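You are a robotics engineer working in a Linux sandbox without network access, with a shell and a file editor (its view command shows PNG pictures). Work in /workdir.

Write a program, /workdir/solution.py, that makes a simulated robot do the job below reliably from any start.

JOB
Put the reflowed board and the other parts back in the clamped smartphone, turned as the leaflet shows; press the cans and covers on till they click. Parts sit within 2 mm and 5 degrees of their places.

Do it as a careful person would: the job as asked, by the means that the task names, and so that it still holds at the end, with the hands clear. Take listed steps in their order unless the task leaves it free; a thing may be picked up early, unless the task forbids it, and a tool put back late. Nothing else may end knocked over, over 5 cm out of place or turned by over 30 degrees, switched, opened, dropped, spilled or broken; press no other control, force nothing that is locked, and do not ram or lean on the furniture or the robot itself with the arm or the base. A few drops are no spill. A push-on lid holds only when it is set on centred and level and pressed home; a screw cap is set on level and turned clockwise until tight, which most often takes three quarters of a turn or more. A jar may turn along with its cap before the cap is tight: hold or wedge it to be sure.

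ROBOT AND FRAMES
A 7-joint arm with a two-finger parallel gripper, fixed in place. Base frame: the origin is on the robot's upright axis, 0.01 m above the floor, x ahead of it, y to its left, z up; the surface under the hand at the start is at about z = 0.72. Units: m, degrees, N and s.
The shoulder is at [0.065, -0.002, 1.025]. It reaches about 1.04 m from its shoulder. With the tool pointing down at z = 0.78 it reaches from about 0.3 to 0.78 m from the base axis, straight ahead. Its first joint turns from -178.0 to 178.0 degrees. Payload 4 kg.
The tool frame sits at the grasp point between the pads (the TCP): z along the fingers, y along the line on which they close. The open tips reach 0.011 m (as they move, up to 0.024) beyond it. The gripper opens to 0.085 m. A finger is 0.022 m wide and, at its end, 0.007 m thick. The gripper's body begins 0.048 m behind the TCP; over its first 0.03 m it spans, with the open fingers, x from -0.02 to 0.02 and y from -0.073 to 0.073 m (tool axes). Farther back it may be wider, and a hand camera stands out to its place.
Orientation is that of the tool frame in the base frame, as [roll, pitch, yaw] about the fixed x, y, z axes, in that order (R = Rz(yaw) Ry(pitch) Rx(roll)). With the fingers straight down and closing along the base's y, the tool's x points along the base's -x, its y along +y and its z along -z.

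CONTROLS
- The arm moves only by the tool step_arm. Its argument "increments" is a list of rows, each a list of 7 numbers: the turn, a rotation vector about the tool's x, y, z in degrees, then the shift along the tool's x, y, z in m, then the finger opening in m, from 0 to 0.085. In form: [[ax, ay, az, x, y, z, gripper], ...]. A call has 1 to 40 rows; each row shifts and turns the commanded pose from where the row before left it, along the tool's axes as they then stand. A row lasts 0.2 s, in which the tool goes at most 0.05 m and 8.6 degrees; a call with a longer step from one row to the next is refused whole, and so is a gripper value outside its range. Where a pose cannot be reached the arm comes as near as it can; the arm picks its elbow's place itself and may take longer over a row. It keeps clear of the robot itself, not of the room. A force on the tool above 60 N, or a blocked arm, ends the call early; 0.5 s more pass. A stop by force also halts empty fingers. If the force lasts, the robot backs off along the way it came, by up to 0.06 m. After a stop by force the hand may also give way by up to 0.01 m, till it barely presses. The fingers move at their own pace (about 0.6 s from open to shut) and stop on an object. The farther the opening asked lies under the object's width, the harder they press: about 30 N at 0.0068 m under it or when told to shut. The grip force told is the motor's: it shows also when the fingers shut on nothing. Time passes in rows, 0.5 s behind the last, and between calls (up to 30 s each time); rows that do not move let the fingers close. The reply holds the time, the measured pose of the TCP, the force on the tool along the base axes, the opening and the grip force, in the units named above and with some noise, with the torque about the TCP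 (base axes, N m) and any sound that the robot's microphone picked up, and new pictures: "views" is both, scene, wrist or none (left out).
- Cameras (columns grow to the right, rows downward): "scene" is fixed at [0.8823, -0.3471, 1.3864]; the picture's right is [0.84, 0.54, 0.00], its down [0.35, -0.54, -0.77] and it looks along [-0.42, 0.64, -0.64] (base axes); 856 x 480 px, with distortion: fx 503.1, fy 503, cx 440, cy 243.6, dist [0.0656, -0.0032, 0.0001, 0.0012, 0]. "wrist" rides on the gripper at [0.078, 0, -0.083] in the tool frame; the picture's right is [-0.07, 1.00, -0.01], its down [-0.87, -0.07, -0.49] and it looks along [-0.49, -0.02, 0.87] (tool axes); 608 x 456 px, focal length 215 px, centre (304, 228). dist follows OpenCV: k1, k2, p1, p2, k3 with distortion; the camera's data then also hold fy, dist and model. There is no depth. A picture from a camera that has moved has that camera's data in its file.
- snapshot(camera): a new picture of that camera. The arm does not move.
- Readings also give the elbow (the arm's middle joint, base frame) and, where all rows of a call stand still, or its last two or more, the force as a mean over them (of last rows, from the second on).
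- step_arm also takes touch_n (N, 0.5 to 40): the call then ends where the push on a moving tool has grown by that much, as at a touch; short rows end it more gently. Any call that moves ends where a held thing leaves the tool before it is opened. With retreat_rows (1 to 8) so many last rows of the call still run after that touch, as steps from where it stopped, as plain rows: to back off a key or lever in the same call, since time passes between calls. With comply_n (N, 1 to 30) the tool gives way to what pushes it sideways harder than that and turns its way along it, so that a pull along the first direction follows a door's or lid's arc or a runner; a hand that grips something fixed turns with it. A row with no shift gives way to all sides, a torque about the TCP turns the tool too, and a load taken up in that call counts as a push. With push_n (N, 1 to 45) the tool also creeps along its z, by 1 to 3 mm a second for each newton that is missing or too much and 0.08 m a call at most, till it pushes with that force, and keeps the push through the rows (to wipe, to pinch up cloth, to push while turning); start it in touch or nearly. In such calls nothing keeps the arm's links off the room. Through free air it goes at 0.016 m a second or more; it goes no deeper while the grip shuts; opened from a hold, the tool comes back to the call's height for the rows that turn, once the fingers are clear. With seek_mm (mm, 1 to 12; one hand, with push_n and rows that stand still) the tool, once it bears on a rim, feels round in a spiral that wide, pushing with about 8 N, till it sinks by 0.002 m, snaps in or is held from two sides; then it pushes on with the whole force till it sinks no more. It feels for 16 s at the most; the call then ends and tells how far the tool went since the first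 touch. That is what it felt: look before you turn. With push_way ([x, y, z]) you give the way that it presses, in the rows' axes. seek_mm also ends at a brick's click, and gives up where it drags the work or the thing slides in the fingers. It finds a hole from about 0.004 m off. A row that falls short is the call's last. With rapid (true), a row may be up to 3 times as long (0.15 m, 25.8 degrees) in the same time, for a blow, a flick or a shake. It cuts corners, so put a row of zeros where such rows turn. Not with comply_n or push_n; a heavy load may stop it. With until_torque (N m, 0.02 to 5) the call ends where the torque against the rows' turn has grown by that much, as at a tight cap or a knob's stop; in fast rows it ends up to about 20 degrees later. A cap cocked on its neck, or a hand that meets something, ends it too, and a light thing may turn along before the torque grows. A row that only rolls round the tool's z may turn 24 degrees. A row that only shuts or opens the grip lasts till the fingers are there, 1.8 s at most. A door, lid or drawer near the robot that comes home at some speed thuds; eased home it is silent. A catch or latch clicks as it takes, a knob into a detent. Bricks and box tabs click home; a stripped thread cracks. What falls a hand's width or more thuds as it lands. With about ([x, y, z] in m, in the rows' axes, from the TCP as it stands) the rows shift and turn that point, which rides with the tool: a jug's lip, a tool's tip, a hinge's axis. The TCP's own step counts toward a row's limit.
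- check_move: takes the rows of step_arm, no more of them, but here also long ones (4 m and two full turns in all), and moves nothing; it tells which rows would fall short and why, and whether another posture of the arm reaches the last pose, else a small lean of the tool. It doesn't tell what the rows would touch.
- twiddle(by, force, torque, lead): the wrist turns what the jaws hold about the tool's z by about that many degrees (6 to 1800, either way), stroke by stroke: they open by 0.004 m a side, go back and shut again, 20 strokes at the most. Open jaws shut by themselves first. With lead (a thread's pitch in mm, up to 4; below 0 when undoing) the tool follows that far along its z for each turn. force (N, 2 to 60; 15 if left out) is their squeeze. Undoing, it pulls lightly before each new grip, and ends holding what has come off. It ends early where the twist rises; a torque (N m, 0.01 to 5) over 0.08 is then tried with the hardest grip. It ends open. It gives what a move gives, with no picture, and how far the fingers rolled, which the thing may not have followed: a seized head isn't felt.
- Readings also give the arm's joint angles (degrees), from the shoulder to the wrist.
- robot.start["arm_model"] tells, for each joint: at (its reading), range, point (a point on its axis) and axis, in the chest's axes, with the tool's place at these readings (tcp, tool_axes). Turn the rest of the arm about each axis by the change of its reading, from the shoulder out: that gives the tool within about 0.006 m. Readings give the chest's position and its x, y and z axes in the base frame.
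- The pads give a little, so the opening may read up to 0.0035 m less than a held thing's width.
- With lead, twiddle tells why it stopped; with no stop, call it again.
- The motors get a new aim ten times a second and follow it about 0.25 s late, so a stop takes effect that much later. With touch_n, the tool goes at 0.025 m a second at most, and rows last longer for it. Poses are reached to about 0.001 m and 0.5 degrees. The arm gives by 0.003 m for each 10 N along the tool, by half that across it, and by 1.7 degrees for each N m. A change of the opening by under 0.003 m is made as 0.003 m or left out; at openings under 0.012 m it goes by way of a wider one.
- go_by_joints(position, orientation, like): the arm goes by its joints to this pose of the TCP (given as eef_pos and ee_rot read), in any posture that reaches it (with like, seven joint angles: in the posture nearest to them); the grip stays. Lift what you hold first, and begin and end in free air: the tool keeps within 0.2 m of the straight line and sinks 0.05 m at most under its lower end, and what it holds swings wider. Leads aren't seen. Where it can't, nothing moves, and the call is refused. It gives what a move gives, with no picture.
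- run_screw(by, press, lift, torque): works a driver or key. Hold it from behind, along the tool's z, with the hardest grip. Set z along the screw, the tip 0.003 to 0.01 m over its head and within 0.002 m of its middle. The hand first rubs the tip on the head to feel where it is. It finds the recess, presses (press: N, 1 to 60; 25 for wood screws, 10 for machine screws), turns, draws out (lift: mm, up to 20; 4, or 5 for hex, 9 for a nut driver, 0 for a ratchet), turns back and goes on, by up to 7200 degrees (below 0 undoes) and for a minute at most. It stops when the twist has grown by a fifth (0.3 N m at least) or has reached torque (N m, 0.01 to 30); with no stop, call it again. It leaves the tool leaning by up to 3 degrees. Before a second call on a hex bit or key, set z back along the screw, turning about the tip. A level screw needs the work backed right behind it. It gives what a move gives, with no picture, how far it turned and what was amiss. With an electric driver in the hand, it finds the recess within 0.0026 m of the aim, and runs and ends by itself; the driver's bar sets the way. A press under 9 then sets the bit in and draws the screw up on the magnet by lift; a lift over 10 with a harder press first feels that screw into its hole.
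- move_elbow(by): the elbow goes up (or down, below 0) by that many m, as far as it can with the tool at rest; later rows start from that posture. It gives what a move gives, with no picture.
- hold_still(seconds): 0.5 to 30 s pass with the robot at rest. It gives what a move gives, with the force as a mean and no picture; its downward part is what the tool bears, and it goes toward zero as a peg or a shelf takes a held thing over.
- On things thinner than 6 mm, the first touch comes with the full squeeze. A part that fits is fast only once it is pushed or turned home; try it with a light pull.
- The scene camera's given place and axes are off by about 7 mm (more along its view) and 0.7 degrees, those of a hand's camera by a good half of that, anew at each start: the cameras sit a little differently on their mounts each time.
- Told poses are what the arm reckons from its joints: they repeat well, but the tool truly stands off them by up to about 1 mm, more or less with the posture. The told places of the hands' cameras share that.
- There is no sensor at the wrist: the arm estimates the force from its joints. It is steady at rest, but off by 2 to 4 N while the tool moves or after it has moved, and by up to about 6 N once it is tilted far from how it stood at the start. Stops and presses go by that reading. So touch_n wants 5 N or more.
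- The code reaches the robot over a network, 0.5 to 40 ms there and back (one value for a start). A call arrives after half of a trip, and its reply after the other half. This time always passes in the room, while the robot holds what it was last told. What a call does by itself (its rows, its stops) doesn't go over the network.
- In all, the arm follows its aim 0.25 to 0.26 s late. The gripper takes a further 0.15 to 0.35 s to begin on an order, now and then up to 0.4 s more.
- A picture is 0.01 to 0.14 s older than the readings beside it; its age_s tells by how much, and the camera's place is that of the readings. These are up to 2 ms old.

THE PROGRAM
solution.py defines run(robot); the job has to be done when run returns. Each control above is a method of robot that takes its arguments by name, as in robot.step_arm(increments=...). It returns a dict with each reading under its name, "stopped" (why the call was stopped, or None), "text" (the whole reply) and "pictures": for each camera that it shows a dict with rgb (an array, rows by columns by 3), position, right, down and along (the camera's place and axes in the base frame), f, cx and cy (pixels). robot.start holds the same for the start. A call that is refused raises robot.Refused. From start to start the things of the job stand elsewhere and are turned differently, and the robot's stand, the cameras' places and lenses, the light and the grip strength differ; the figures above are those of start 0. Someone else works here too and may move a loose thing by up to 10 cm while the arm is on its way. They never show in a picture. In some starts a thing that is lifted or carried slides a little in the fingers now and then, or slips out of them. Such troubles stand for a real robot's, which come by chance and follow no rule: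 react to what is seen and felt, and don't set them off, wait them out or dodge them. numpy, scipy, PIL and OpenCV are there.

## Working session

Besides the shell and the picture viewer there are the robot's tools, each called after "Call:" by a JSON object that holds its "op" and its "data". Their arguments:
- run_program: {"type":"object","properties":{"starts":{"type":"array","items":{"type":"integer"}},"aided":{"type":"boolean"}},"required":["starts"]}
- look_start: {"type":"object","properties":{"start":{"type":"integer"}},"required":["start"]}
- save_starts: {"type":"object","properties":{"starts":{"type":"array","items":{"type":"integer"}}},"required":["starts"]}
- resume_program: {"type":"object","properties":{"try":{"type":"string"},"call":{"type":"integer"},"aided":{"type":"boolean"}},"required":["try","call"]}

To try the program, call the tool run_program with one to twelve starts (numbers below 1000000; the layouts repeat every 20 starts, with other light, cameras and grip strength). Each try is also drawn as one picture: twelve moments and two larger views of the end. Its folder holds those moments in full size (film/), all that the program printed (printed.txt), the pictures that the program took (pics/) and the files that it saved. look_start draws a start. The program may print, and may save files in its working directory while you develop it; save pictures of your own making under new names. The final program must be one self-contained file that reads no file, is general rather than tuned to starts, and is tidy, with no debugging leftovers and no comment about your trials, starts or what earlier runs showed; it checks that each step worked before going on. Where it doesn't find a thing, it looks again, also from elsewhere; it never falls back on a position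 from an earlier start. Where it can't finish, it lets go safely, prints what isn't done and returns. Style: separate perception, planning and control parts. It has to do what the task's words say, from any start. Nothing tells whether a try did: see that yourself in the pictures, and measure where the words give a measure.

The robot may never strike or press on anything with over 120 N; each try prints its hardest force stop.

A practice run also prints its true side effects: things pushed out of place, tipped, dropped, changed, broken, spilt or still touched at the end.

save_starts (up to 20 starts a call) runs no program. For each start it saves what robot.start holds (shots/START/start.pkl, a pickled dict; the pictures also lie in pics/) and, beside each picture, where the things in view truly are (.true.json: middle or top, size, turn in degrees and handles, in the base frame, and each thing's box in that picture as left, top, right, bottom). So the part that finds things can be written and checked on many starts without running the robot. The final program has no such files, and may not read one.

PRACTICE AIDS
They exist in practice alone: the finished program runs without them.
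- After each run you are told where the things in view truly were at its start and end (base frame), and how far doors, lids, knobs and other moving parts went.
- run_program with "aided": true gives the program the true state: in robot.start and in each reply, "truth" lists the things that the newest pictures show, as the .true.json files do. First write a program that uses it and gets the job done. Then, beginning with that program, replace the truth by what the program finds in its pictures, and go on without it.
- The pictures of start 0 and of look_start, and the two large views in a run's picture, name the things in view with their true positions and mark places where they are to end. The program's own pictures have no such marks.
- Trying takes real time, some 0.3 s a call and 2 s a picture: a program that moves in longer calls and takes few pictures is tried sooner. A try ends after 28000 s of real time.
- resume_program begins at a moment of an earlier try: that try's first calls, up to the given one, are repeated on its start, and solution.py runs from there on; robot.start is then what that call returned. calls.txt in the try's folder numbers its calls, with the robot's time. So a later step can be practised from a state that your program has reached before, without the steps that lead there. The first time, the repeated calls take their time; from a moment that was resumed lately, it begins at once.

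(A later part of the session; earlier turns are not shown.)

```bash
cd /workdir && wc -c src/*.py && cat exp.sh final.sh
```

```text
  2425 src/00_head.py
  6119 src/10_shapes.py
  8347 src/15_parts.py
  3300 src/20_view.py
  6549 src/22_search.py
  7038 src/25_edges.py
  7650 src/28_identify.py
 11417 src/40_arm.py
 17886 src/50_survey.py
 15779 src/60_grasp.py
 17179 src/70_job.py
103689 total
#!/bin/bash
cd /workdir; cat src/0*.py dev/dbg.py src/[1-9]*.py "$@" > solution.py; python -m py_compile solution.py
#!/bin/bash
cd /workdir; cat src/*.py | grep -v '#DBG$' | sed -e :a -e '/^\n*$/{$d;N;ba' -e '}' > solution.py; python -m py_compile solution.py
```

```bash
cd /workdir && cat src/70_job.py
```

```text
# =============================================================================================
# Planning: the job
# =============================================================================================

ATTEMPTS = 12
SQUEEZE = 2.5        # how far under a part's width the fingers are told to close
SNAP_FORCE = 45.0    # as much as any catch takes
TRAY_FORCE = 15.0


def looks_seated(part, offset):
    """Whether a part's pose relative to its seat is as good as the pictures can tell."""
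    return (norm(offset[:2, 3]) < 1.2 and offset[2, 3] < 3 and tilt_of(offset) < 2.5 + part.blur
            and abs(yaw_of(offset)) < max(3.5, part.blur * (part.kind == "pocket")))


def hides(cover, part):
    """Whether a can or cover lies over the part's seat."""
    apart = abs(np.subtract(cover.seat, part.seat)) - np.add(cover.size, part.size) / 2
    return cover.kind in ("can", "cover", "back") and apart[:2].max() < -2


class Job:
    def __init__(self, robot):
        self.arm = Arm(robot)
        self.lookout = Lookout(self.arm)
        self.failed = []     # what did not work: the kind of move, the place of the part and the tool's pose
        self.origin = None   # the tool's pose where it took the part that it holds
        self.clicks = 0      # those heard before the part in hand was begun

    @property
    def phone(self):
        return self.lookout.phone

    def failures(self, move, body):
        """The tool's poses at which this kind of move has left the body where it lies."""
        return [T for kind, place, T in self.failed if kind == move and norm(place - body.foot) < 8]

    def rise(self, height=TRAVEL_HEIGHT):
        T = raised(self.phone, self.arm.aim, self.arm.opening, height) if self.phone else self.arm.aim
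        if T[2, 3] > self.arm.aim[2, 3]:
            self.arm.line(T, pace=10)

    def close_on(self, grasp, probe):
        """Go down round a part, farther than planned by the probe unless the fingers touch, and grip and lift it.

        Return the part's pose in the tool's frame.
        """
        arm, T = self.arm, grasp.tool
        growth = (tip_length(grasp.opening) - tip_length(grasp.width)) * T[2, 2]
        arm.grip(grasp.opening)
        arm.line(shift(z=max(grasp.depth + 1, raised(self.phone, T, grasp.opening, STAND + 3)[2, 3] - T[2, 3])) @ T, pace=10)
        if arm.creep(shift(z=-(probe and probe + growth)) @ T, pace=2.5):
            arm.rest(growth)
            log('touched', arm.tool[2, 3] - T[2, 3], arm.force)  #DBG
        if grasp.depth - (arm.tool[2, 3] - T[2, 3]) < -LEAST_DEPTH * T[2, 2] - probe / 2:
            raise Trouble("something is in the way of the fingers")
        held = inv(arm.tool) @ grasp.body.pose
        held[1, 3] = inv(grasp.hold)[1, 3]   # the fingers centre it
        arm.ease_shut(grasp.width - SQUEEZE)
        log('gripped', inv(T) @ arm.tool, arm.gap - grasp.width, arm.squeeze)  #DBG
        if not arm.holds(grasp.width):
            raise Trouble("the fingers did not get hold of it")
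        self.origin, arm.lost_at = arm.aim, None
        arm.line(shift(z=6) @ arm.aim, pace=3)
        return held

    def take(self, part, grasp):
        """Pick a part up from above; return its pose in the tool's frame."""
        log('grasp', grasp.hold[:3, 3], round(bearing(grasp.hold[:3, 0])), 'lean', 180 - tilt_of(grasp.hold), 'depth', grasp.depth, 'cost', grasp.cost)  #DBG
        grasp.body = self.lookout.measure(part, grasp.body, raised(self.phone, grasp.tool, 85, TRAVEL_HEIGHT + 3))
        self.arm.swing(raised(self.phone, grasp.tool, grasp.opening, 10))
        self.failed.append(("grasp", grasp.body.foot, grasp.tool))
        held = self.close_on(grasp, 0 if self.lookout.on_stand(part) else 2.5)
        self.failed.pop()
        self.rise(TRAVEL_HEIGHT + np.ptp(corners(part, grasp.body)[:, 2]))
        return held

    def check_hold(self, part, grasp):
        if not self.arm.holds(grasp.width):
            spot = apply(self.arm.tool if self.arm.lost_at is None else self.arm.lost_at, inv(grasp.hold)[:3, 3])
            self.lookout.places[part], self.origin = grasp.body.moved(pose(spot)), None
            raise Trouble("it slipped out of the fingers")

    def carry(self, part, grasp, held, target):
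        """Bring the held part over a pose; return its pose in the tool's frame as it is seen there."""
        self.check_hold(part, grasp)
        fault(self, part, grasp, target)  #DBG
        self.arm.swing(raised(self.phone, target @ grasp.hold, grasp.width))
        self.check_hold(part, grasp)
        return self.lookout.measure_held(part, held)

    def let_go(self, release=RELEASE):
        """Open just enough to release, and wider once the fingers are clear."""
        arm, width = self.arm, self.arm.gap
        arm.grip(width + release)
        log('opened', self.arm.gap - width, self.arm.squeeze, self.arm.force)  #DBG
        if arm.gap < width + 1.5:
            arm.grip(width + 2 * release)
        self.origin = None
        arm.line(pose(arm.tool[:3, 3] + 6 * Z, arm.aim[:3, :3]), pace=3)
        self.withdraw()

    def withdraw(self):
        """Bring the hand up, upright and open."""
        arm = self.arm
        if tilt_of(arm.aim) < 160:
            self.rise(SLANT_HEIGHT)
            arm.slant(arm.kinematics.leaned(hand_down(arm.tool[:3, 3], bearing(arm.aim[:3, 1]) + 90)))
        self.rise()
        arm.grip(85)

    def put_down(self, T, release=RELEASE):
        """Let the held part go at this pose of the tool, or where it touches something before."""
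        arm = self.arm
        arm.swing(shift(z=arm.aim[2, 3] - T[2, 3]) @ T)
        if arm.aim[2, 3] > T[2, 3] + 15:
            arm.line(shift(z=10) @ T, pace=10)
        if arm.creep(T, pace=2.5):
            log('touched', arm.tool[2, 3] - T[2, 3], arm.force)  #DBG
            arm.rest()
        log('release', inv(self.phone.pose)[:3, :3] @ (arm.tool - T)[:3, 3], arm.squeeze)  #DBG
        self.let_go(release)

    def set_on_seat(self, part, grasp, held):
        """Lower the part as far as the fingers can go, and let it settle on its seat."""
        held = self.carry(part, grasp, held, part.seat_in(self.phone))
        seat = part.seat_in(self.phone)
        T = seat @ grasp.hold
        T = pose(seat[:3, 3] - (T @ held)[:3, 3]) @ T
        T = misplace(self, part, T)  #DBG
        self.put_down(shift(z=release_height(part, T, grasp.width, self.phone)) @ T)
        self.lookout.places[part] = grasp.body.moved(seat)

    def rescue(self, part, body):
        """Bring a part that lies flat or upset to a stand: a thin one to its own, so that it overhangs."""
        arm, obstacles, failed = self.arm, self.lookout.obstacles(part), self.failures("pinch", body)
        stand = self.lookout.stands.get(part) if body.upright and part.thin else self.lookout.free_stand(part)
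        choices = pinches(part, body, stand, self.phone, obstacles, arm.kinematics) if stand and len(failed) < 2 else []
        others = [other for other in obstacles if other is not stand]

        def suits(grasp):
            """Whether the hand has room at the stand, and the part then lies better than it does now."""
            end = body.moved(grasp.goal @ inv(grasp.hold))
            return (norm(end.foot - body.foot) + norm(rotvec(end.pose @ inv(body.pose))) > 25
                    and overlap(hand_hull(grasp.goal, grasp.width, 2 * RELEASE), others) < 0
                    and (not body.upright or any(grasps(part, end, True, self.phone, others, arm.kinematics))))

        grasp = choose(choices, self.phone, arm.kinematics, failed, SLANT_HEIGHT, suits)
        if grasp is None:
            return False
        log('pinch', 180 - tilt_of(grasp.tool), arm.kinematics.twist(grasp.tool), 'to', 180 - tilt_of(grasp.goal), arm.kinematics.twist(grasp.goal), 'tilt', tilt_of(body.pose), tilt_of(grasp.goal @ inv(grasp.hold)), 'depth', grasp.depth)  #DBG
        self.failed.append(("pinch", body.foot, grasp.tool))
        self.rise(SLANT_HEIGHT)
        arm.travel(raised(self.phone, grasp.tool, height=SLANT_HEIGHT))
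        held = self.close_on(grasp, 3.0)
        self.rise(SLANT_HEIGHT)
        arm.travel(raised(self.phone, grasp.goal, height=SLANT_HEIGHT))
        self.check_hold(part, grasp)
        end = grasp.goal @ inv(grasp.hold)
        self.put_down(pose((end - grasp.goal @ held)[:3, 3]) @ grasp.goal, 2 * RELEASE)
        self.lookout.places[part] = body.moved(end)
        self.failed.pop()
        return True

    def touch(self, part, body):
        """Lay the shut fingers lightly on a part; return how much higher than expected they find it."""
        arm = self.arm
        T = pressing_pose(body, self.phone, self.lookout.obstacles(part), arm.kinematics, bearing(arm.aim[:3, 0]))
        arm.swing(raised(self.phone, T))
        arm.grip(0)
        arm.line(shift(z=4.5) @ T, pace=5)
        arm.creep(shift(z=-6) @ T)
        return arm.tool[2, 3] - T[2, 3]

    def drag(self, part, goal, stir=0.0):
        """Slide a part under the fingertips to a pose, and there round a circle as wide as the stir."""
        arm, body = self.arm, self.lookout.places[part]
        self.touch(part, body)
        start = pose(arm.tool[:3, 3] - 1.5 * Z, arm.aim[:3, :3])
        turned = pose(np.append(goal[:2, 3], 0), rot(Z * (yaw_of(goal) - yaw_of(body.pose))))
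        end = turned @ shift(*-body.foot[:2]) @ start
        log('drag', 0.0, inv(start) @ end)  #DBG
        arm.line(end, pace=3)
        for angle in range(0, 361, 60) if stir else ():
            arm.line(pose(rot(Z * angle) @ X * stir) @ end)
        self.lookout.places[part] = body.moved(goal)
        self.withdraw()

    def bring_out(self, part, body):
        """Slide a part that the fingers cannot get round toward the robot, or where it has more room."""
        arm, failed = self.arm, self.failures("slide", body)
        ways = (nudges if part.kind == "back" else slides)(part, body, self.phone, self.lookout.obstacles(part), arm.kinematics)
        _, goal, T = min(ways, key=lambda way: way[0] + 5 * sum(norm(way[1] - other) < SLIDE / 2 for other in failed))
        self.failed.append(("slide", body.foot, goal))
        if T is None:
            return self.drag(part, goal)
        arm.swing(raised(self.phone, T))
        arm.grip(0)
        touched = arm.creep(shift(z=-3) @ T, pace=2.5)
        arm.rest(0.7 if touched else 4)   # so as not to drag along what the part lies on
        arm.creep(goal @ inv(body.pose) @ arm.aim, pace=3)
        log('shove', arm.tool[2, 3] - T[2, 3], norm((arm.tool - T)[:2, 3]), inv(self.phone.pose)[:3, :3] @ (goal - body.pose)[:3, 3])  #DBG
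        self.lookout.places[part] = body.moved(goal)
        self.withdraw()

    def settle(self, part):
        """See and feel whether a part lies on its seat, and nudge it until it does."""
        for _ in range(4):
            offset = self.lookout.inspect(part)
            seat = self.lookout.places[part].moved(self.lookout.places[part].pose @ inv(offset))
            if looks_seated(part, offset):
                if part.kind != "pocket":
                    return
                height = self.touch(part, seat)
                log('felt', height)  #DBG
                self.withdraw()
                if abs(height) < 0.8:
                    return
            self.drag(part, seat.pose, stir=1.5 * (part.kind == "pocket"))
        raise Trouble("it does not settle on its seat")

    def press(self, part):
        """Press a can or cover on until it clicks: in the middle, and if need be toward each side."""
        for x, y in (0, 0), (0, -0.25), (0, 0.25), (0.25, 0), (-0.25, 0):
            spot = part.seat_in(self.phone) @ shift(x * part.size[0], y * part.size[1])
            log('feel', x, y,  #DBG
            self.touch(part, self.lookout.places[part].moved(spot))
            )  #DBG
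            self.arm.push(-Z, SNAP_FORCE)
            log('press', self.arm.clicks > self.clicks, self.arm.tool[2, 3] - tip_length(0) - spot[2, 3] - part.size[2] * self.phone.scale, self.arm.force)  #DBG
            self.withdraw()
            if self.arm.clicks > self.clicks:
                return
        raise Trouble("it did not click on")

    def slide_in(self, part, grasp, held):
        """Feed the tray into its slot as far as the fingers allow, and push it home with their side."""
        arm, scale = self.arm, self.phone.scale
        mouth = scale * part.size[0]
        held = self.carry(part, grasp, held, self.phone.pose @ shift(-10, -18))   # it shows best against the black battery
        seat = part.seat_in(self.phone)
        home = levelled(seat @ inv(held))
        home = pose(apply(seat, -X * mouth / 2) - apply(home @ held, -X * mouth / 2)) @ home

        def out(x, y=0.0, z=0.0):
            return pose(seat[:3, :3] @ (x, y, z)) @ home

        arm.swing(raised(self.phone, out(mouth + 3), grasp.width))
        for y, z in (0, 0.4), (0, -0.7), (0, 1.5), (1, 0.4), (-1, 0.4), (0, 2.6), (0, -1.8):
            arm.line(out(mouth + 3, y, z), pace=5)
            if not arm.creep(out(mouth - 4, y, z)):
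                arm.creep(out(6, y, z), pace=2.5, give=4)
            log('feed', y, z, inv(seat) @ arm.tool @ held, arm.force @ seat[:3, :3])  #DBG
            self.check_hold(part, grasp)
            if (inv(seat) @ arm.tool @ held)[0, 3] < 0.6 * mouth:
                break
        else:
            arm.line(out(mouth + 3), pace=5)
            raise Trouble("it does not go into its slot")
        arm.grip(grasp.width + 2 * RELEASE)
        self.origin, self.lookout.places[part] = None, grasp.body.moved(seat)
        arm.line(pose(9 * seat[:3, 0]) @ arm.aim, pace=5)
        arm.grip(0)
        arm.push(-seat[:3, 0], TRAY_FORCE)
        proud = (inv(seat) @ arm.tool)[0, 3] - FINGER_WIDTH / 2 - scale * (CAP_X + 0.9)
        log('pushed', proud, arm.force @ seat[:3, :3])  #DBG
        arm.line(pose(arm.tool[:3, 3] + 6 * seat[:3, 0], arm.aim[:3, :3]), pace=5)
        self.withdraw()
        if not -1.9 < proud < 0.7:
            raise Trouble("it is not flush in its slot")

    def attempt(self, part, first):
        """Take a part one step from wherever it lies toward being fitted; return whether it now is."""
        arm, lookout = self.arm, self.lookout
        log('=====', part.name, time.process_time())  #DBG
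        body = lookout.find(part, first)
        offset = part.off_seat(body, self.phone)
        if norm(offset[:3, 3]) > 5 or norm(rotvec(offset)) > 20 or part.kind == "tray":
            choices = grasps(part, body, lookout.on_stand(part), self.phone, lookout.obstacles(part), arm.kinematics)
            failed = self.failures("grasp", body)
            patience = 5 if part.kind == "back" else 2 + lookout.on_stand(part)
            grasp = choose(choices, self.phone, arm.kinematics, failed) if len(failed) < patience else None
            if grasp is None:
                if part.kind == "back" or not self.rescue(part, body):
                    self.bring_out(part, body)
                return False
            held = self.take(part, grasp)
            if part.kind == "tray":
                self.slide_in(part, grasp, held)
                return True
            self.set_on_seat(part, grasp, held)
        self.settle(part)
        if part.kind != "pocket":
            self.press(part)
            lookout.inspect(part)  #DBG
        return True

    def recover(self):
        """Put back what is still in the fingers, and get the hand clear."""
        if self.origin is not None and self.arm.squeeze > 4:
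            self.rise(TRAVEL_HEIGHT if tilt_of(self.origin) > 160 else SLANT_HEIGHT)
            self.put_down(self.origin)
        elif self.arm.opening < 85:
            self.let_go()
        else:
            self.withdraw()

    def install(self, part):
        """Fit a part; return None, or why that did not work."""
        reason, self.clicks = "the fingers cannot get at it", self.arm.clicks
        for count in range(ATTEMPTS):
            try:
                if self.attempt(part, count == 0):
                    return self.lookout.note_fitted(part)
            except Trouble as trouble:
                reason = str(trouble)
                log('TROUBLE', trouble)  #DBG
                self.recover()
                if isinstance(trouble, Hopeless):
                    break
        return reason

    def run(self):
        undone = dict.fromkeys(PARTS, "the work ended early")
        try:
            self.lookout.measure_phone()
            self.lookout.survey()
            for index, part in enumerate(PARTS):
                missing = [other.name for other in PARTS[:index] if undone[other] and hides(part, other)]
                undone[part] = f"the {missing[0]} is missing under it" if missing else self.install(part)
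        except Trouble as trouble:
            print(f"Stopped, because {trouble}.")
        for part, reason in undone.items():
            if reason:
                print(f"Not done: the {part.name} is not fitted, because {reason}.")
        with contextlib.suppress(Trouble):
            self.recover()
            self.rise(TRAVEL_HEIGHT + 60)


def run(robot):
    Job(robot).run()
```

```bash
cd /workdir && cat src/50_survey.py
```

```text
# =============================================================================================
# Planning: where to look
# =============================================================================================

WORK_AREA = (450.0, 0.0, 760.0), 650.0   # middle and half width of where the arm could reach a phone
FREE_SPACE = (-485, -900), (485, 225)    # in the phone's frame: over the bench and short of the leaflet
HAND_OUTLINE = (100, 25, -90), (100, -25, -90), (0, 75, -60), (0, -75, -60), (-50, 0, -150), (0, 0, -450)
TRAVEL_HEIGHT = 15.0                     # of the fingertips over the phone


def intrusion(phone, tool):
    """How far, and which way, the hand sticks out of the free space."""
    points = apply(inv(phone.pose) @ tool, HAND_OUTLINE)[:, :2]
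    beyond = points - np.clip(points, *FREE_SPACE)
    return phone.pose[:3, :2] @ (beyond.max(0, initial=0) + beyond.min(0, initial=0))


def raised(phone, tool, gap=0.0, height=TRAVEL_HEIGHT):
    """The tool's pose moved up or down until the fingertips are that high over the phone."""
    return shift(z=phone.pose[2, 3] + height + tip_length(gap) - tool[2, 3]) @ tool


def stand_under(part, body, mats):
    """A hull of the stand that a part hides. A stand is a little smaller than its part, and square with its mat."""
    mat = min(mats, key=lambda mat: norm(mat.foot - body.foot), default=body)
    return Body([box((0, 0), 0.8 * np.array(part.size[:2]) + 4, (MAT - STAND, part.hollow), "unknown")],
                levelled(body.pose) @ turn(z=wrap(yaw_of(mat.pose) - yaw_of(body.pose), 90)), body.scale)


class Lookout:
    """Takes the hand's camera round to find the phone and the parts."""

    def __init__(self, arm):
        self.arm = arm
        self.mount, self.gain = np.eye(4), None
        self.phone = None   # grows by the parts that are fitted
        self.places = {}    # the body of each loose part, where it was last seen
        self.first_views = []  # of the phone and the bench, before anything was touched
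        self.mats = []
        self.stands = {}    # the stand on which each part was first seen
        self.handled = set()  # the parts that the fingers have been at

    def look(self):
        picture = self.arm.photograph("wrist")
        if self.gain is None:
            self.gain = white_balance(picture)
        keep(self)  #DBG
        return View(picture, self.mount, [fingers(self.arm.tool, self.arm.gap)], self.gain)

    def look_from(self, tool):
        """Look from this pose, or from as near to it as the room and the arm's reach allow."""
        if self.phone:
            tool = pose(-intrusion(self.phone, tool)) @ tool
        self.arm.swing(self.arm.kinematics.leaned(tool))
        return self.look()

    def look_down(self, point, height, swivel=0.0, ahead=35.0):
        """Look from above with the fingertips that high over a point, and the point that far toward the camera."""
        heading = self.arm.kinematics.outward(point) + swivel
        return self.look_from(hand_down(point + Z * (height + tip_length(0)), heading) @ shift(x=-ahead))

    def look_near(self, point, height=10.0, ahead=35.0):
        """Look down on a place of the bench, with the fingers out of the way."""
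        self.arm.grip(85)
        return self.look_down(np.append(point[:2], self.phone.pose[2, 3]), height, 0, ahead)

    def spot_phone(self, pattern):
        """Roughly where the phone is: by the fixed camera, or else by the hand's from several places."""
        picture = self.arm.robot.start["pictures"]["scene"]
        for azimuth in (0, 35, -35, 70, -70, None):
            found = sight(View(picture, gain=white_balance(picture)), pattern, *WORK_AREA, (0.95, 1.05), 1)[0]
            if found.score > 0.17:
                return found.pose
            if azimuth is not None:
                self.look_down(rot(Z * azimuth) @ (550, 0, WORK_AREA[0][2]), 200)
                picture = self.arm.reply["pictures"]["wrist"]
        raise Trouble("the phone is nowhere to be seen")

    def measure_phone(self):
        """Find the phone's pose and size, and with them how the camera truly sits on the hand."""
        pattern = Pattern(chassis() + clamps(), 1)
        phone, views, bodies = Body(chassis(), self.spot_phone(pattern)), [], []
        for height, swivel, ahead in ((140, 0, 35), (90, 70, 75), (30, 140, 20), (20, 80, 0), (25, 0, 60), (20, -80, 80),
                                      (25, -140, 30), (100, -90, -10)):
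            view = self.look_down(phone.pose[:3, 3], height, swivel, ahead)
            fits = []
            for scale in (phone.scale,) if len(views) > 2 else phone.scale * np.arange(0.88, 1.13, 0.04):
                T = sight(view, pattern, phone.pose[:3, 3], 45, [scale], 1)[0].pose
                fits.append(align([view], Body(phone.prisms, T, scale), (1.5, 1.5, 3, 0.5, 0.5, 1.5)))
            fit = align([view], max(fits, key=lambda fit: fit.support).body, (2, 2, 4, 1, 1, 1), search=False)
            log('phone view', swivel, fit.support, fit.count, fit.body.scale)  #DBG
            if fit.support > 0.5:
                views.append(view)
                bodies.append(fit.body)
                phone, self.mount = calibrate(views, bodies)
        if len(views) < 5:
            raise Trouble("the phone could not be measured")

        spot = phone.to_base((8.5, 34, -POCKET_DEPTH))
        T = hand_down(spot + Z * tip_length(14), yaw_of(phone.pose) + 90)
        self.arm.grip(14)
        self.arm.swing(shift(z=40) @ T)
        self.arm.line(shift(z=15) @ T)
        if not self.arm.creep(shift(z=-15) @ T):
            raise Trouble("the phone could not be felt")
        error = Z * (self.arm.tool[2, 3] - T[2, 3])
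        log('touch', error[2], self.arm.force, self.arm.gap)  #DBG
        self.arm.line(shift(z=40) @ T)
        self.mount = pose(error @ views[0].told[:3, :3]) @ self.mount
        self.phone, self.first_views = phone.moved(pose(error) @ phone.pose), views
        for view in views:
            view.pose = view.told @ self.mount
        PHONE[:] = [self.phone]; log('phone', self.phone.pose, self.phone.scale, 'mount', self.mount, 'gain', self.gain)  #DBG

    def look_round(self):
        """Look over the bench on both sides of the phone."""
        stations = (-150, 50), (-280, 50), (-280, -120), (-150, -120), (180, -130), (330, -140), (340, 20), (180, 40)
        return [self.look_near(apply(self.phone.pose, (x, y, 0)), 65, 25) for x, y in stations]

    def survey(self):
        """Note where the mats and the parts seem to be."""
        views = self.look_round()
        self.first_views += views
        self.mats, self.places = find_mats(views, self.phone), identify(views, self.phone)
        self.stands = {part: stand_under(part, body, self.mats) for part, body in self.places.items() if part.kind != "back"}
        log('survey misses', [p.name for p in PARTS if p not in self.places])  #DBG

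    def follow_mats(self):
        """See whether a mat has been moved, and move along what is known to be on it."""
        mats = find_mats(self.look_round(), self.phone)
        for index, old in enumerate(self.mats):
            mat = min(mats, key=lambda mat: norm(mat.foot - old.foot), default=old)
            move = pose(mat.foot, rot(Z * wrap(yaw_of(mat.pose) - yaw_of(old.pose), 90))) @ pose(-old.foot)
            if 4 < norm(mat.foot - old.foot) < 200:
                self.mats[index] = mat
                for bodies in self.places, self.stands:
                    bodies.update({part: body.moved(move @ body.pose) for part, body in bodies.items()
                                   if np.isfinite(from_above([old], body.foot[None])[0][0])})
            log('mat', mat.foot - old.foot)  #DBG

    def on_stand(self, part, body=None):
        """Whether the part lies on its own stand, which it overhangs."""
        body = body or self.places[part]
        return (tilt_of(body.pose) < 10 and abs(body.foot[2] - part.height_on(STAND, self.phone)) < 3
                and norm(body.foot - self.stands.get(part, body).foot) < 10)

    def free_stand(self, part):
        """The largest stand on which no other part lies."""
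        return max((stand for other, stand in self.stands.items() if other is part or other not in self.places),
                   key=lambda stand: np.ptp(stand.prisms[0].outline, axis=0).min(), default=None)

    @property
    def ground(self):
        """The phone, its fixture, the bench and the mats."""
        bench = box((0, 0), (1000, 600), (BENCH - 20, BENCH), "unknown")
        return [self.phone, replace(self.phone, prisms=fixture()), replace(self.phone, prisms=[bench]), *self.mats]

    def other_parts(self, part):
        return [body for other, body in self.places.items() if other is not part]

    def obstacles(self, part):
        """What is known to stand round a part."""
        stands = [stand for other, stand in self.stands.items() if other is not part or not self.on_stand(part)]
        return self.ground + stands + self.other_parts(part)

    def rested(self, part, body):
        """The body set level and onto its support, of which pictures tell little; or None if nothing is there to bear it."""
        if norm(rotvec(levelled(body.pose) @ inv(body.pose))) < (1.4 if body.upright else 2.2) * part.blur:
            body = body.moved(levelled(body.pose))
        points = np.array([body.points[body.points[:, 2].argmin()], body.foot])
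        supports = self.ground, *([other] for other in (*self.stands.values(), *self.other_parts(part)))
        gap = min(np.concatenate([from_above(support, points)[0] for support in supports]) - points[0, 2], key=abs)
        if part.kind == "back" or self.on_stand(part, body):
            return body
        return body.moved(shift(z=gap) @ body.pose) if abs(gap) < 4 else None

    def recognise(self, part, guess):
        """Look closely at a guessed place; return the part's fit if it is there."""
        view = self.look_near(guess.foot, max(8, part.pattern.radius - 45), min(70, 90 - 0.7 * part.pattern.radius))
        fit = best_fit(part, sight(view, part.pattern, guess.foot, 15, [guess.scale], 2), guess.scale)
        log('recognise', part.name, fit and fit.info, fit and off_truth(part, fit.body))  #DBG
        return fit

    def credible(self, part, fit):
        """Whether a fit rests on something, and is not merely to what has been there all along."""
        body = fit.body
        if self.rested(part, body) is None:
            return False
        on_any_stand = abs(body.foot[2] - part.height_on(STAND, self.phone)) < 3
        if part.kind == "back" or on_any_stand or norm(part.off_seat(body, self.phone)[:2, 3]) < 4:
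            return True
        for view in sorted(self.first_views, key=lambda view: norm(view.eye - body.foot))[:3]:
            earlier = align([view], body, (0.5, 0.5, 0.5, 0.3, 0.3, 1), search=False)
            log('   earlier', fit.quality, fit.support, earlier.support, earlier.count, resemblance(view, earlier.body)[0], off_truth(part, body))  #DBG
            if earlier.count > 20 and earlier.support > 0.65 * fit.support and resemblance(view, earlier.body)[0] > 0.25:
                return False
        return True

    def search(self, part, station, patterns):
        """Look at a place from two sides; return the part's fit if it seems to lie on anything near there."""
        height = max(10, 1.5 * (part.pattern.radius - 25))
        views = [self.look_near(station, height, ahead) for ahead in (15, 70)]
        sightings = scan(views[1], part, patterns, self.phone, (BENCH, MAT, STAND, 1), self.other_parts(part))
        for sighting in sightings:
            foot = Body(part.prisms[:1], sighting.pose, self.phone.scale).foot
            buried = any(norm((foot - stand.foot)[:2]) < 4 and foot[2] < stand.foot[2] - 4 for stand in self.stands.values())
            sighting.score *= (not buried) / (1 + (norm((foot - station)[:2]) / (80 + height)) ** 2)
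        fit = best_fit(part, sightings, self.phone.scale, views[:1], self.ground[:2], functools.partial(self.credible, part))
        log('search', fit and fit.info, fit and off_truth(part, fit.body))  #DBG
        return fit

    def find(self, part, undisturbed):
        """Look for a part where it was last known to be, and then ever farther from there until a fit convinces."""
        origin = self.places.get(part, self.phone).foot
        best = undisturbed and part in self.places and self.recognise(part, self.places[part])
        grid = [apply(self.phone.pose, (x, y, 0)) for x in range(-385, 386, 110) for y in (-160, -50, 60)]
        for count, station in enumerate([origin] + sorted(grid, key=lambda point: norm(point - origin))):
            if best and best.quality > (0.3 if norm((best.body.foot - origin)[:2]) < 15 else 0.6 - 0.01 * count):
                break
            if count == 2:
                self.follow_mats()
            patterns = part.patterns if norm(station - origin) < 150 else [part.pattern]
            fit = self.search(part, station, patterns)
            if fit and norm((fit.body.foot - station)[:2]) > 25:
                fit = self.search(part, fit.body.foot, patterns)
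            best = max(filter(None, (best, fit)), key=lambda fit: fit.quality, default=None)
        if not best:
            raise Hopeless("it is nowhere to be seen")
        body = best.body
        if abs(body.pose[2, 2]) < 0.5 and body.pose[:3, 2] @ self.places.get(part, body).pose[:3, 2] < -0.5:
            middle = body.to_base(Z * part.size[2] / 2)   # on its side it looks alike both ways, so it faces as it was laid
            body = body.moved(pose(middle) @ turn(z=180) @ pose(-middle) @ body.pose)
        self.places[part] = self.rested(part, body) or body
        return self.places[part]

    def measure(self, part, body, tool):
        """A loose part's pose from two looks, the second of them from this pose of the tool."""
        views = [self.look_from(pose(-60 * tool[:3, 0] * (1, 1, 0)) @ tool), self.look_from(tool)]
        tilt, yaw = 2.5 if part.kind == "back" or tilt_of(body.pose) > 5 else 0.3, part.blur / 2
        body = align(views[:1], body, (0.8, 0.8, 1, tilt, tilt, yaw)).body
        fit = align(views, body, (0.4, 0.4, 2, tilt, tilt, yaw / 2))
        log('measure', fit.support, fit.count, off_truth(part, fit.body), 'level', (fit.body.pose[2, 3] - self.phone.pose[2, 3]) / body.scale + part.hollow)  #DBG
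        error = fit.body.pose[2, 3] - part.height_on(STAND, self.phone)
        if abs(error) < 2.5 and tilt < 1:   # a stand is level, and its height is better known than seen
            T = levelled(shift(z=-0.8 * error) @ fit.body.pose)
            fit = align(views[:1], body.moved(T), (0.5, 0.5, 0, 0, 0, yaw / 2), search=False)
        if fit.support < 0.42:
            raise Trouble("it is no longer where it was")
        self.places[part] = fit.body
        if self.on_stand(part) and part not in self.handled and part.kind != "back":
            self.stands[part] = stand_under(part, fit.body, self.mats)
        self.handled.add(part)
        return fit.body

    def measure_held(self, part, held):
        """Look at the part in the fingers and the phone below; return the part's pose in the tool's frame."""
        view, tool = self.look(), self.arm.tool
        spread = np.abs(np.array([(0.3, 0.25, 2.0), (0.4, 0.6, 2.0 if part.kind == "tray" else 0.5)]) @ held[:3, :3]).ravel()
        fit = align([view], Body(part.prisms, tool @ held, self.phone.scale), spread, [self.phone])
        log('held', fit.support, fit.count, (inv(tool) @ fit.body.pose)[:3, 3] - held[:3, 3], rotvec(inv(tool) @ fit.body.pose @ inv(held)))  #DBG
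        self.refit_phone([view], fit.body)
        return inv(tool) @ fit.body.pose if fit.support > 0.5 else held

    def refit_phone(self, views, other):
        """The arm's own errors differ with its posture, so the phone is measured anew beside each part."""
        fit = align(views, self.phone, (0.3, 0.3, 0, 0, 0, 0.1), [other], search=False)
        log('  phone', fit.support, fit.count, inv(self.phone.pose) @ fit.body.pose)  #DBG
        if fit.support > 0.5 and fit.count > 100:
            self.phone = fit.body

    def inspect(self, part):
        """Look at a part that lies on its seat; return its pose relative to the seat."""
        T = raised(self.phone, hand_down(part.seat_in(self.phone)[:3, 3], bearing(self.arm.aim[:3, 0])))
        views = [self.look_from(T), self.look_from(T @ shift(x=-60))]
        body = self.places[part]
        self.refit_phone(views, body)
        angle = part.blur
        body = align(views[1:], body, (1.2, 1.2, 0.5, 0.3, 0.3, angle), [self.phone]).body
        fit = align(views, body, (0.3, 0.3, 1, angle / 2, angle / 2, angle / 3), [self.phone])
        colour = max(resemblance(view, fit.body, [self.phone])[0] for view in views)
        distinct = fit.support * fit.count > 25   # black on black shows little
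        offset = part.off_seat(fit.body if distinct else body, self.phone)
        log('inspect', fit.support, fit.count, colour, offset, 'true', true_seat(part))  #DBG
        if colour < 0.25 or fit.support < 0.55 and (colour < 0.5 or fit.count > 60):
            raise Trouble("it is not to be seen on its seat")
        if distinct and part.patterns[1:] and not any(shows_mark(view, fit.body) for view in views):
            raise Trouble("it has turned over")
        self.places[part] = body.moved(part.seat_in(self.phone) @ offset)
        return offset

    def note_fitted(self, part):
        """From now on the part belongs to the phone."""
        local = inv(self.phone.pose) @ self.places.pop(part).pose
        local = pose((*local[:2, 3] / self.phone.scale, part.seat[2]), rot(Z * yaw_of(local)))
        self.phone = replace(self.phone, prisms=self.phone.prisms + [prism.moved(local) for prism in part.prisms])
```

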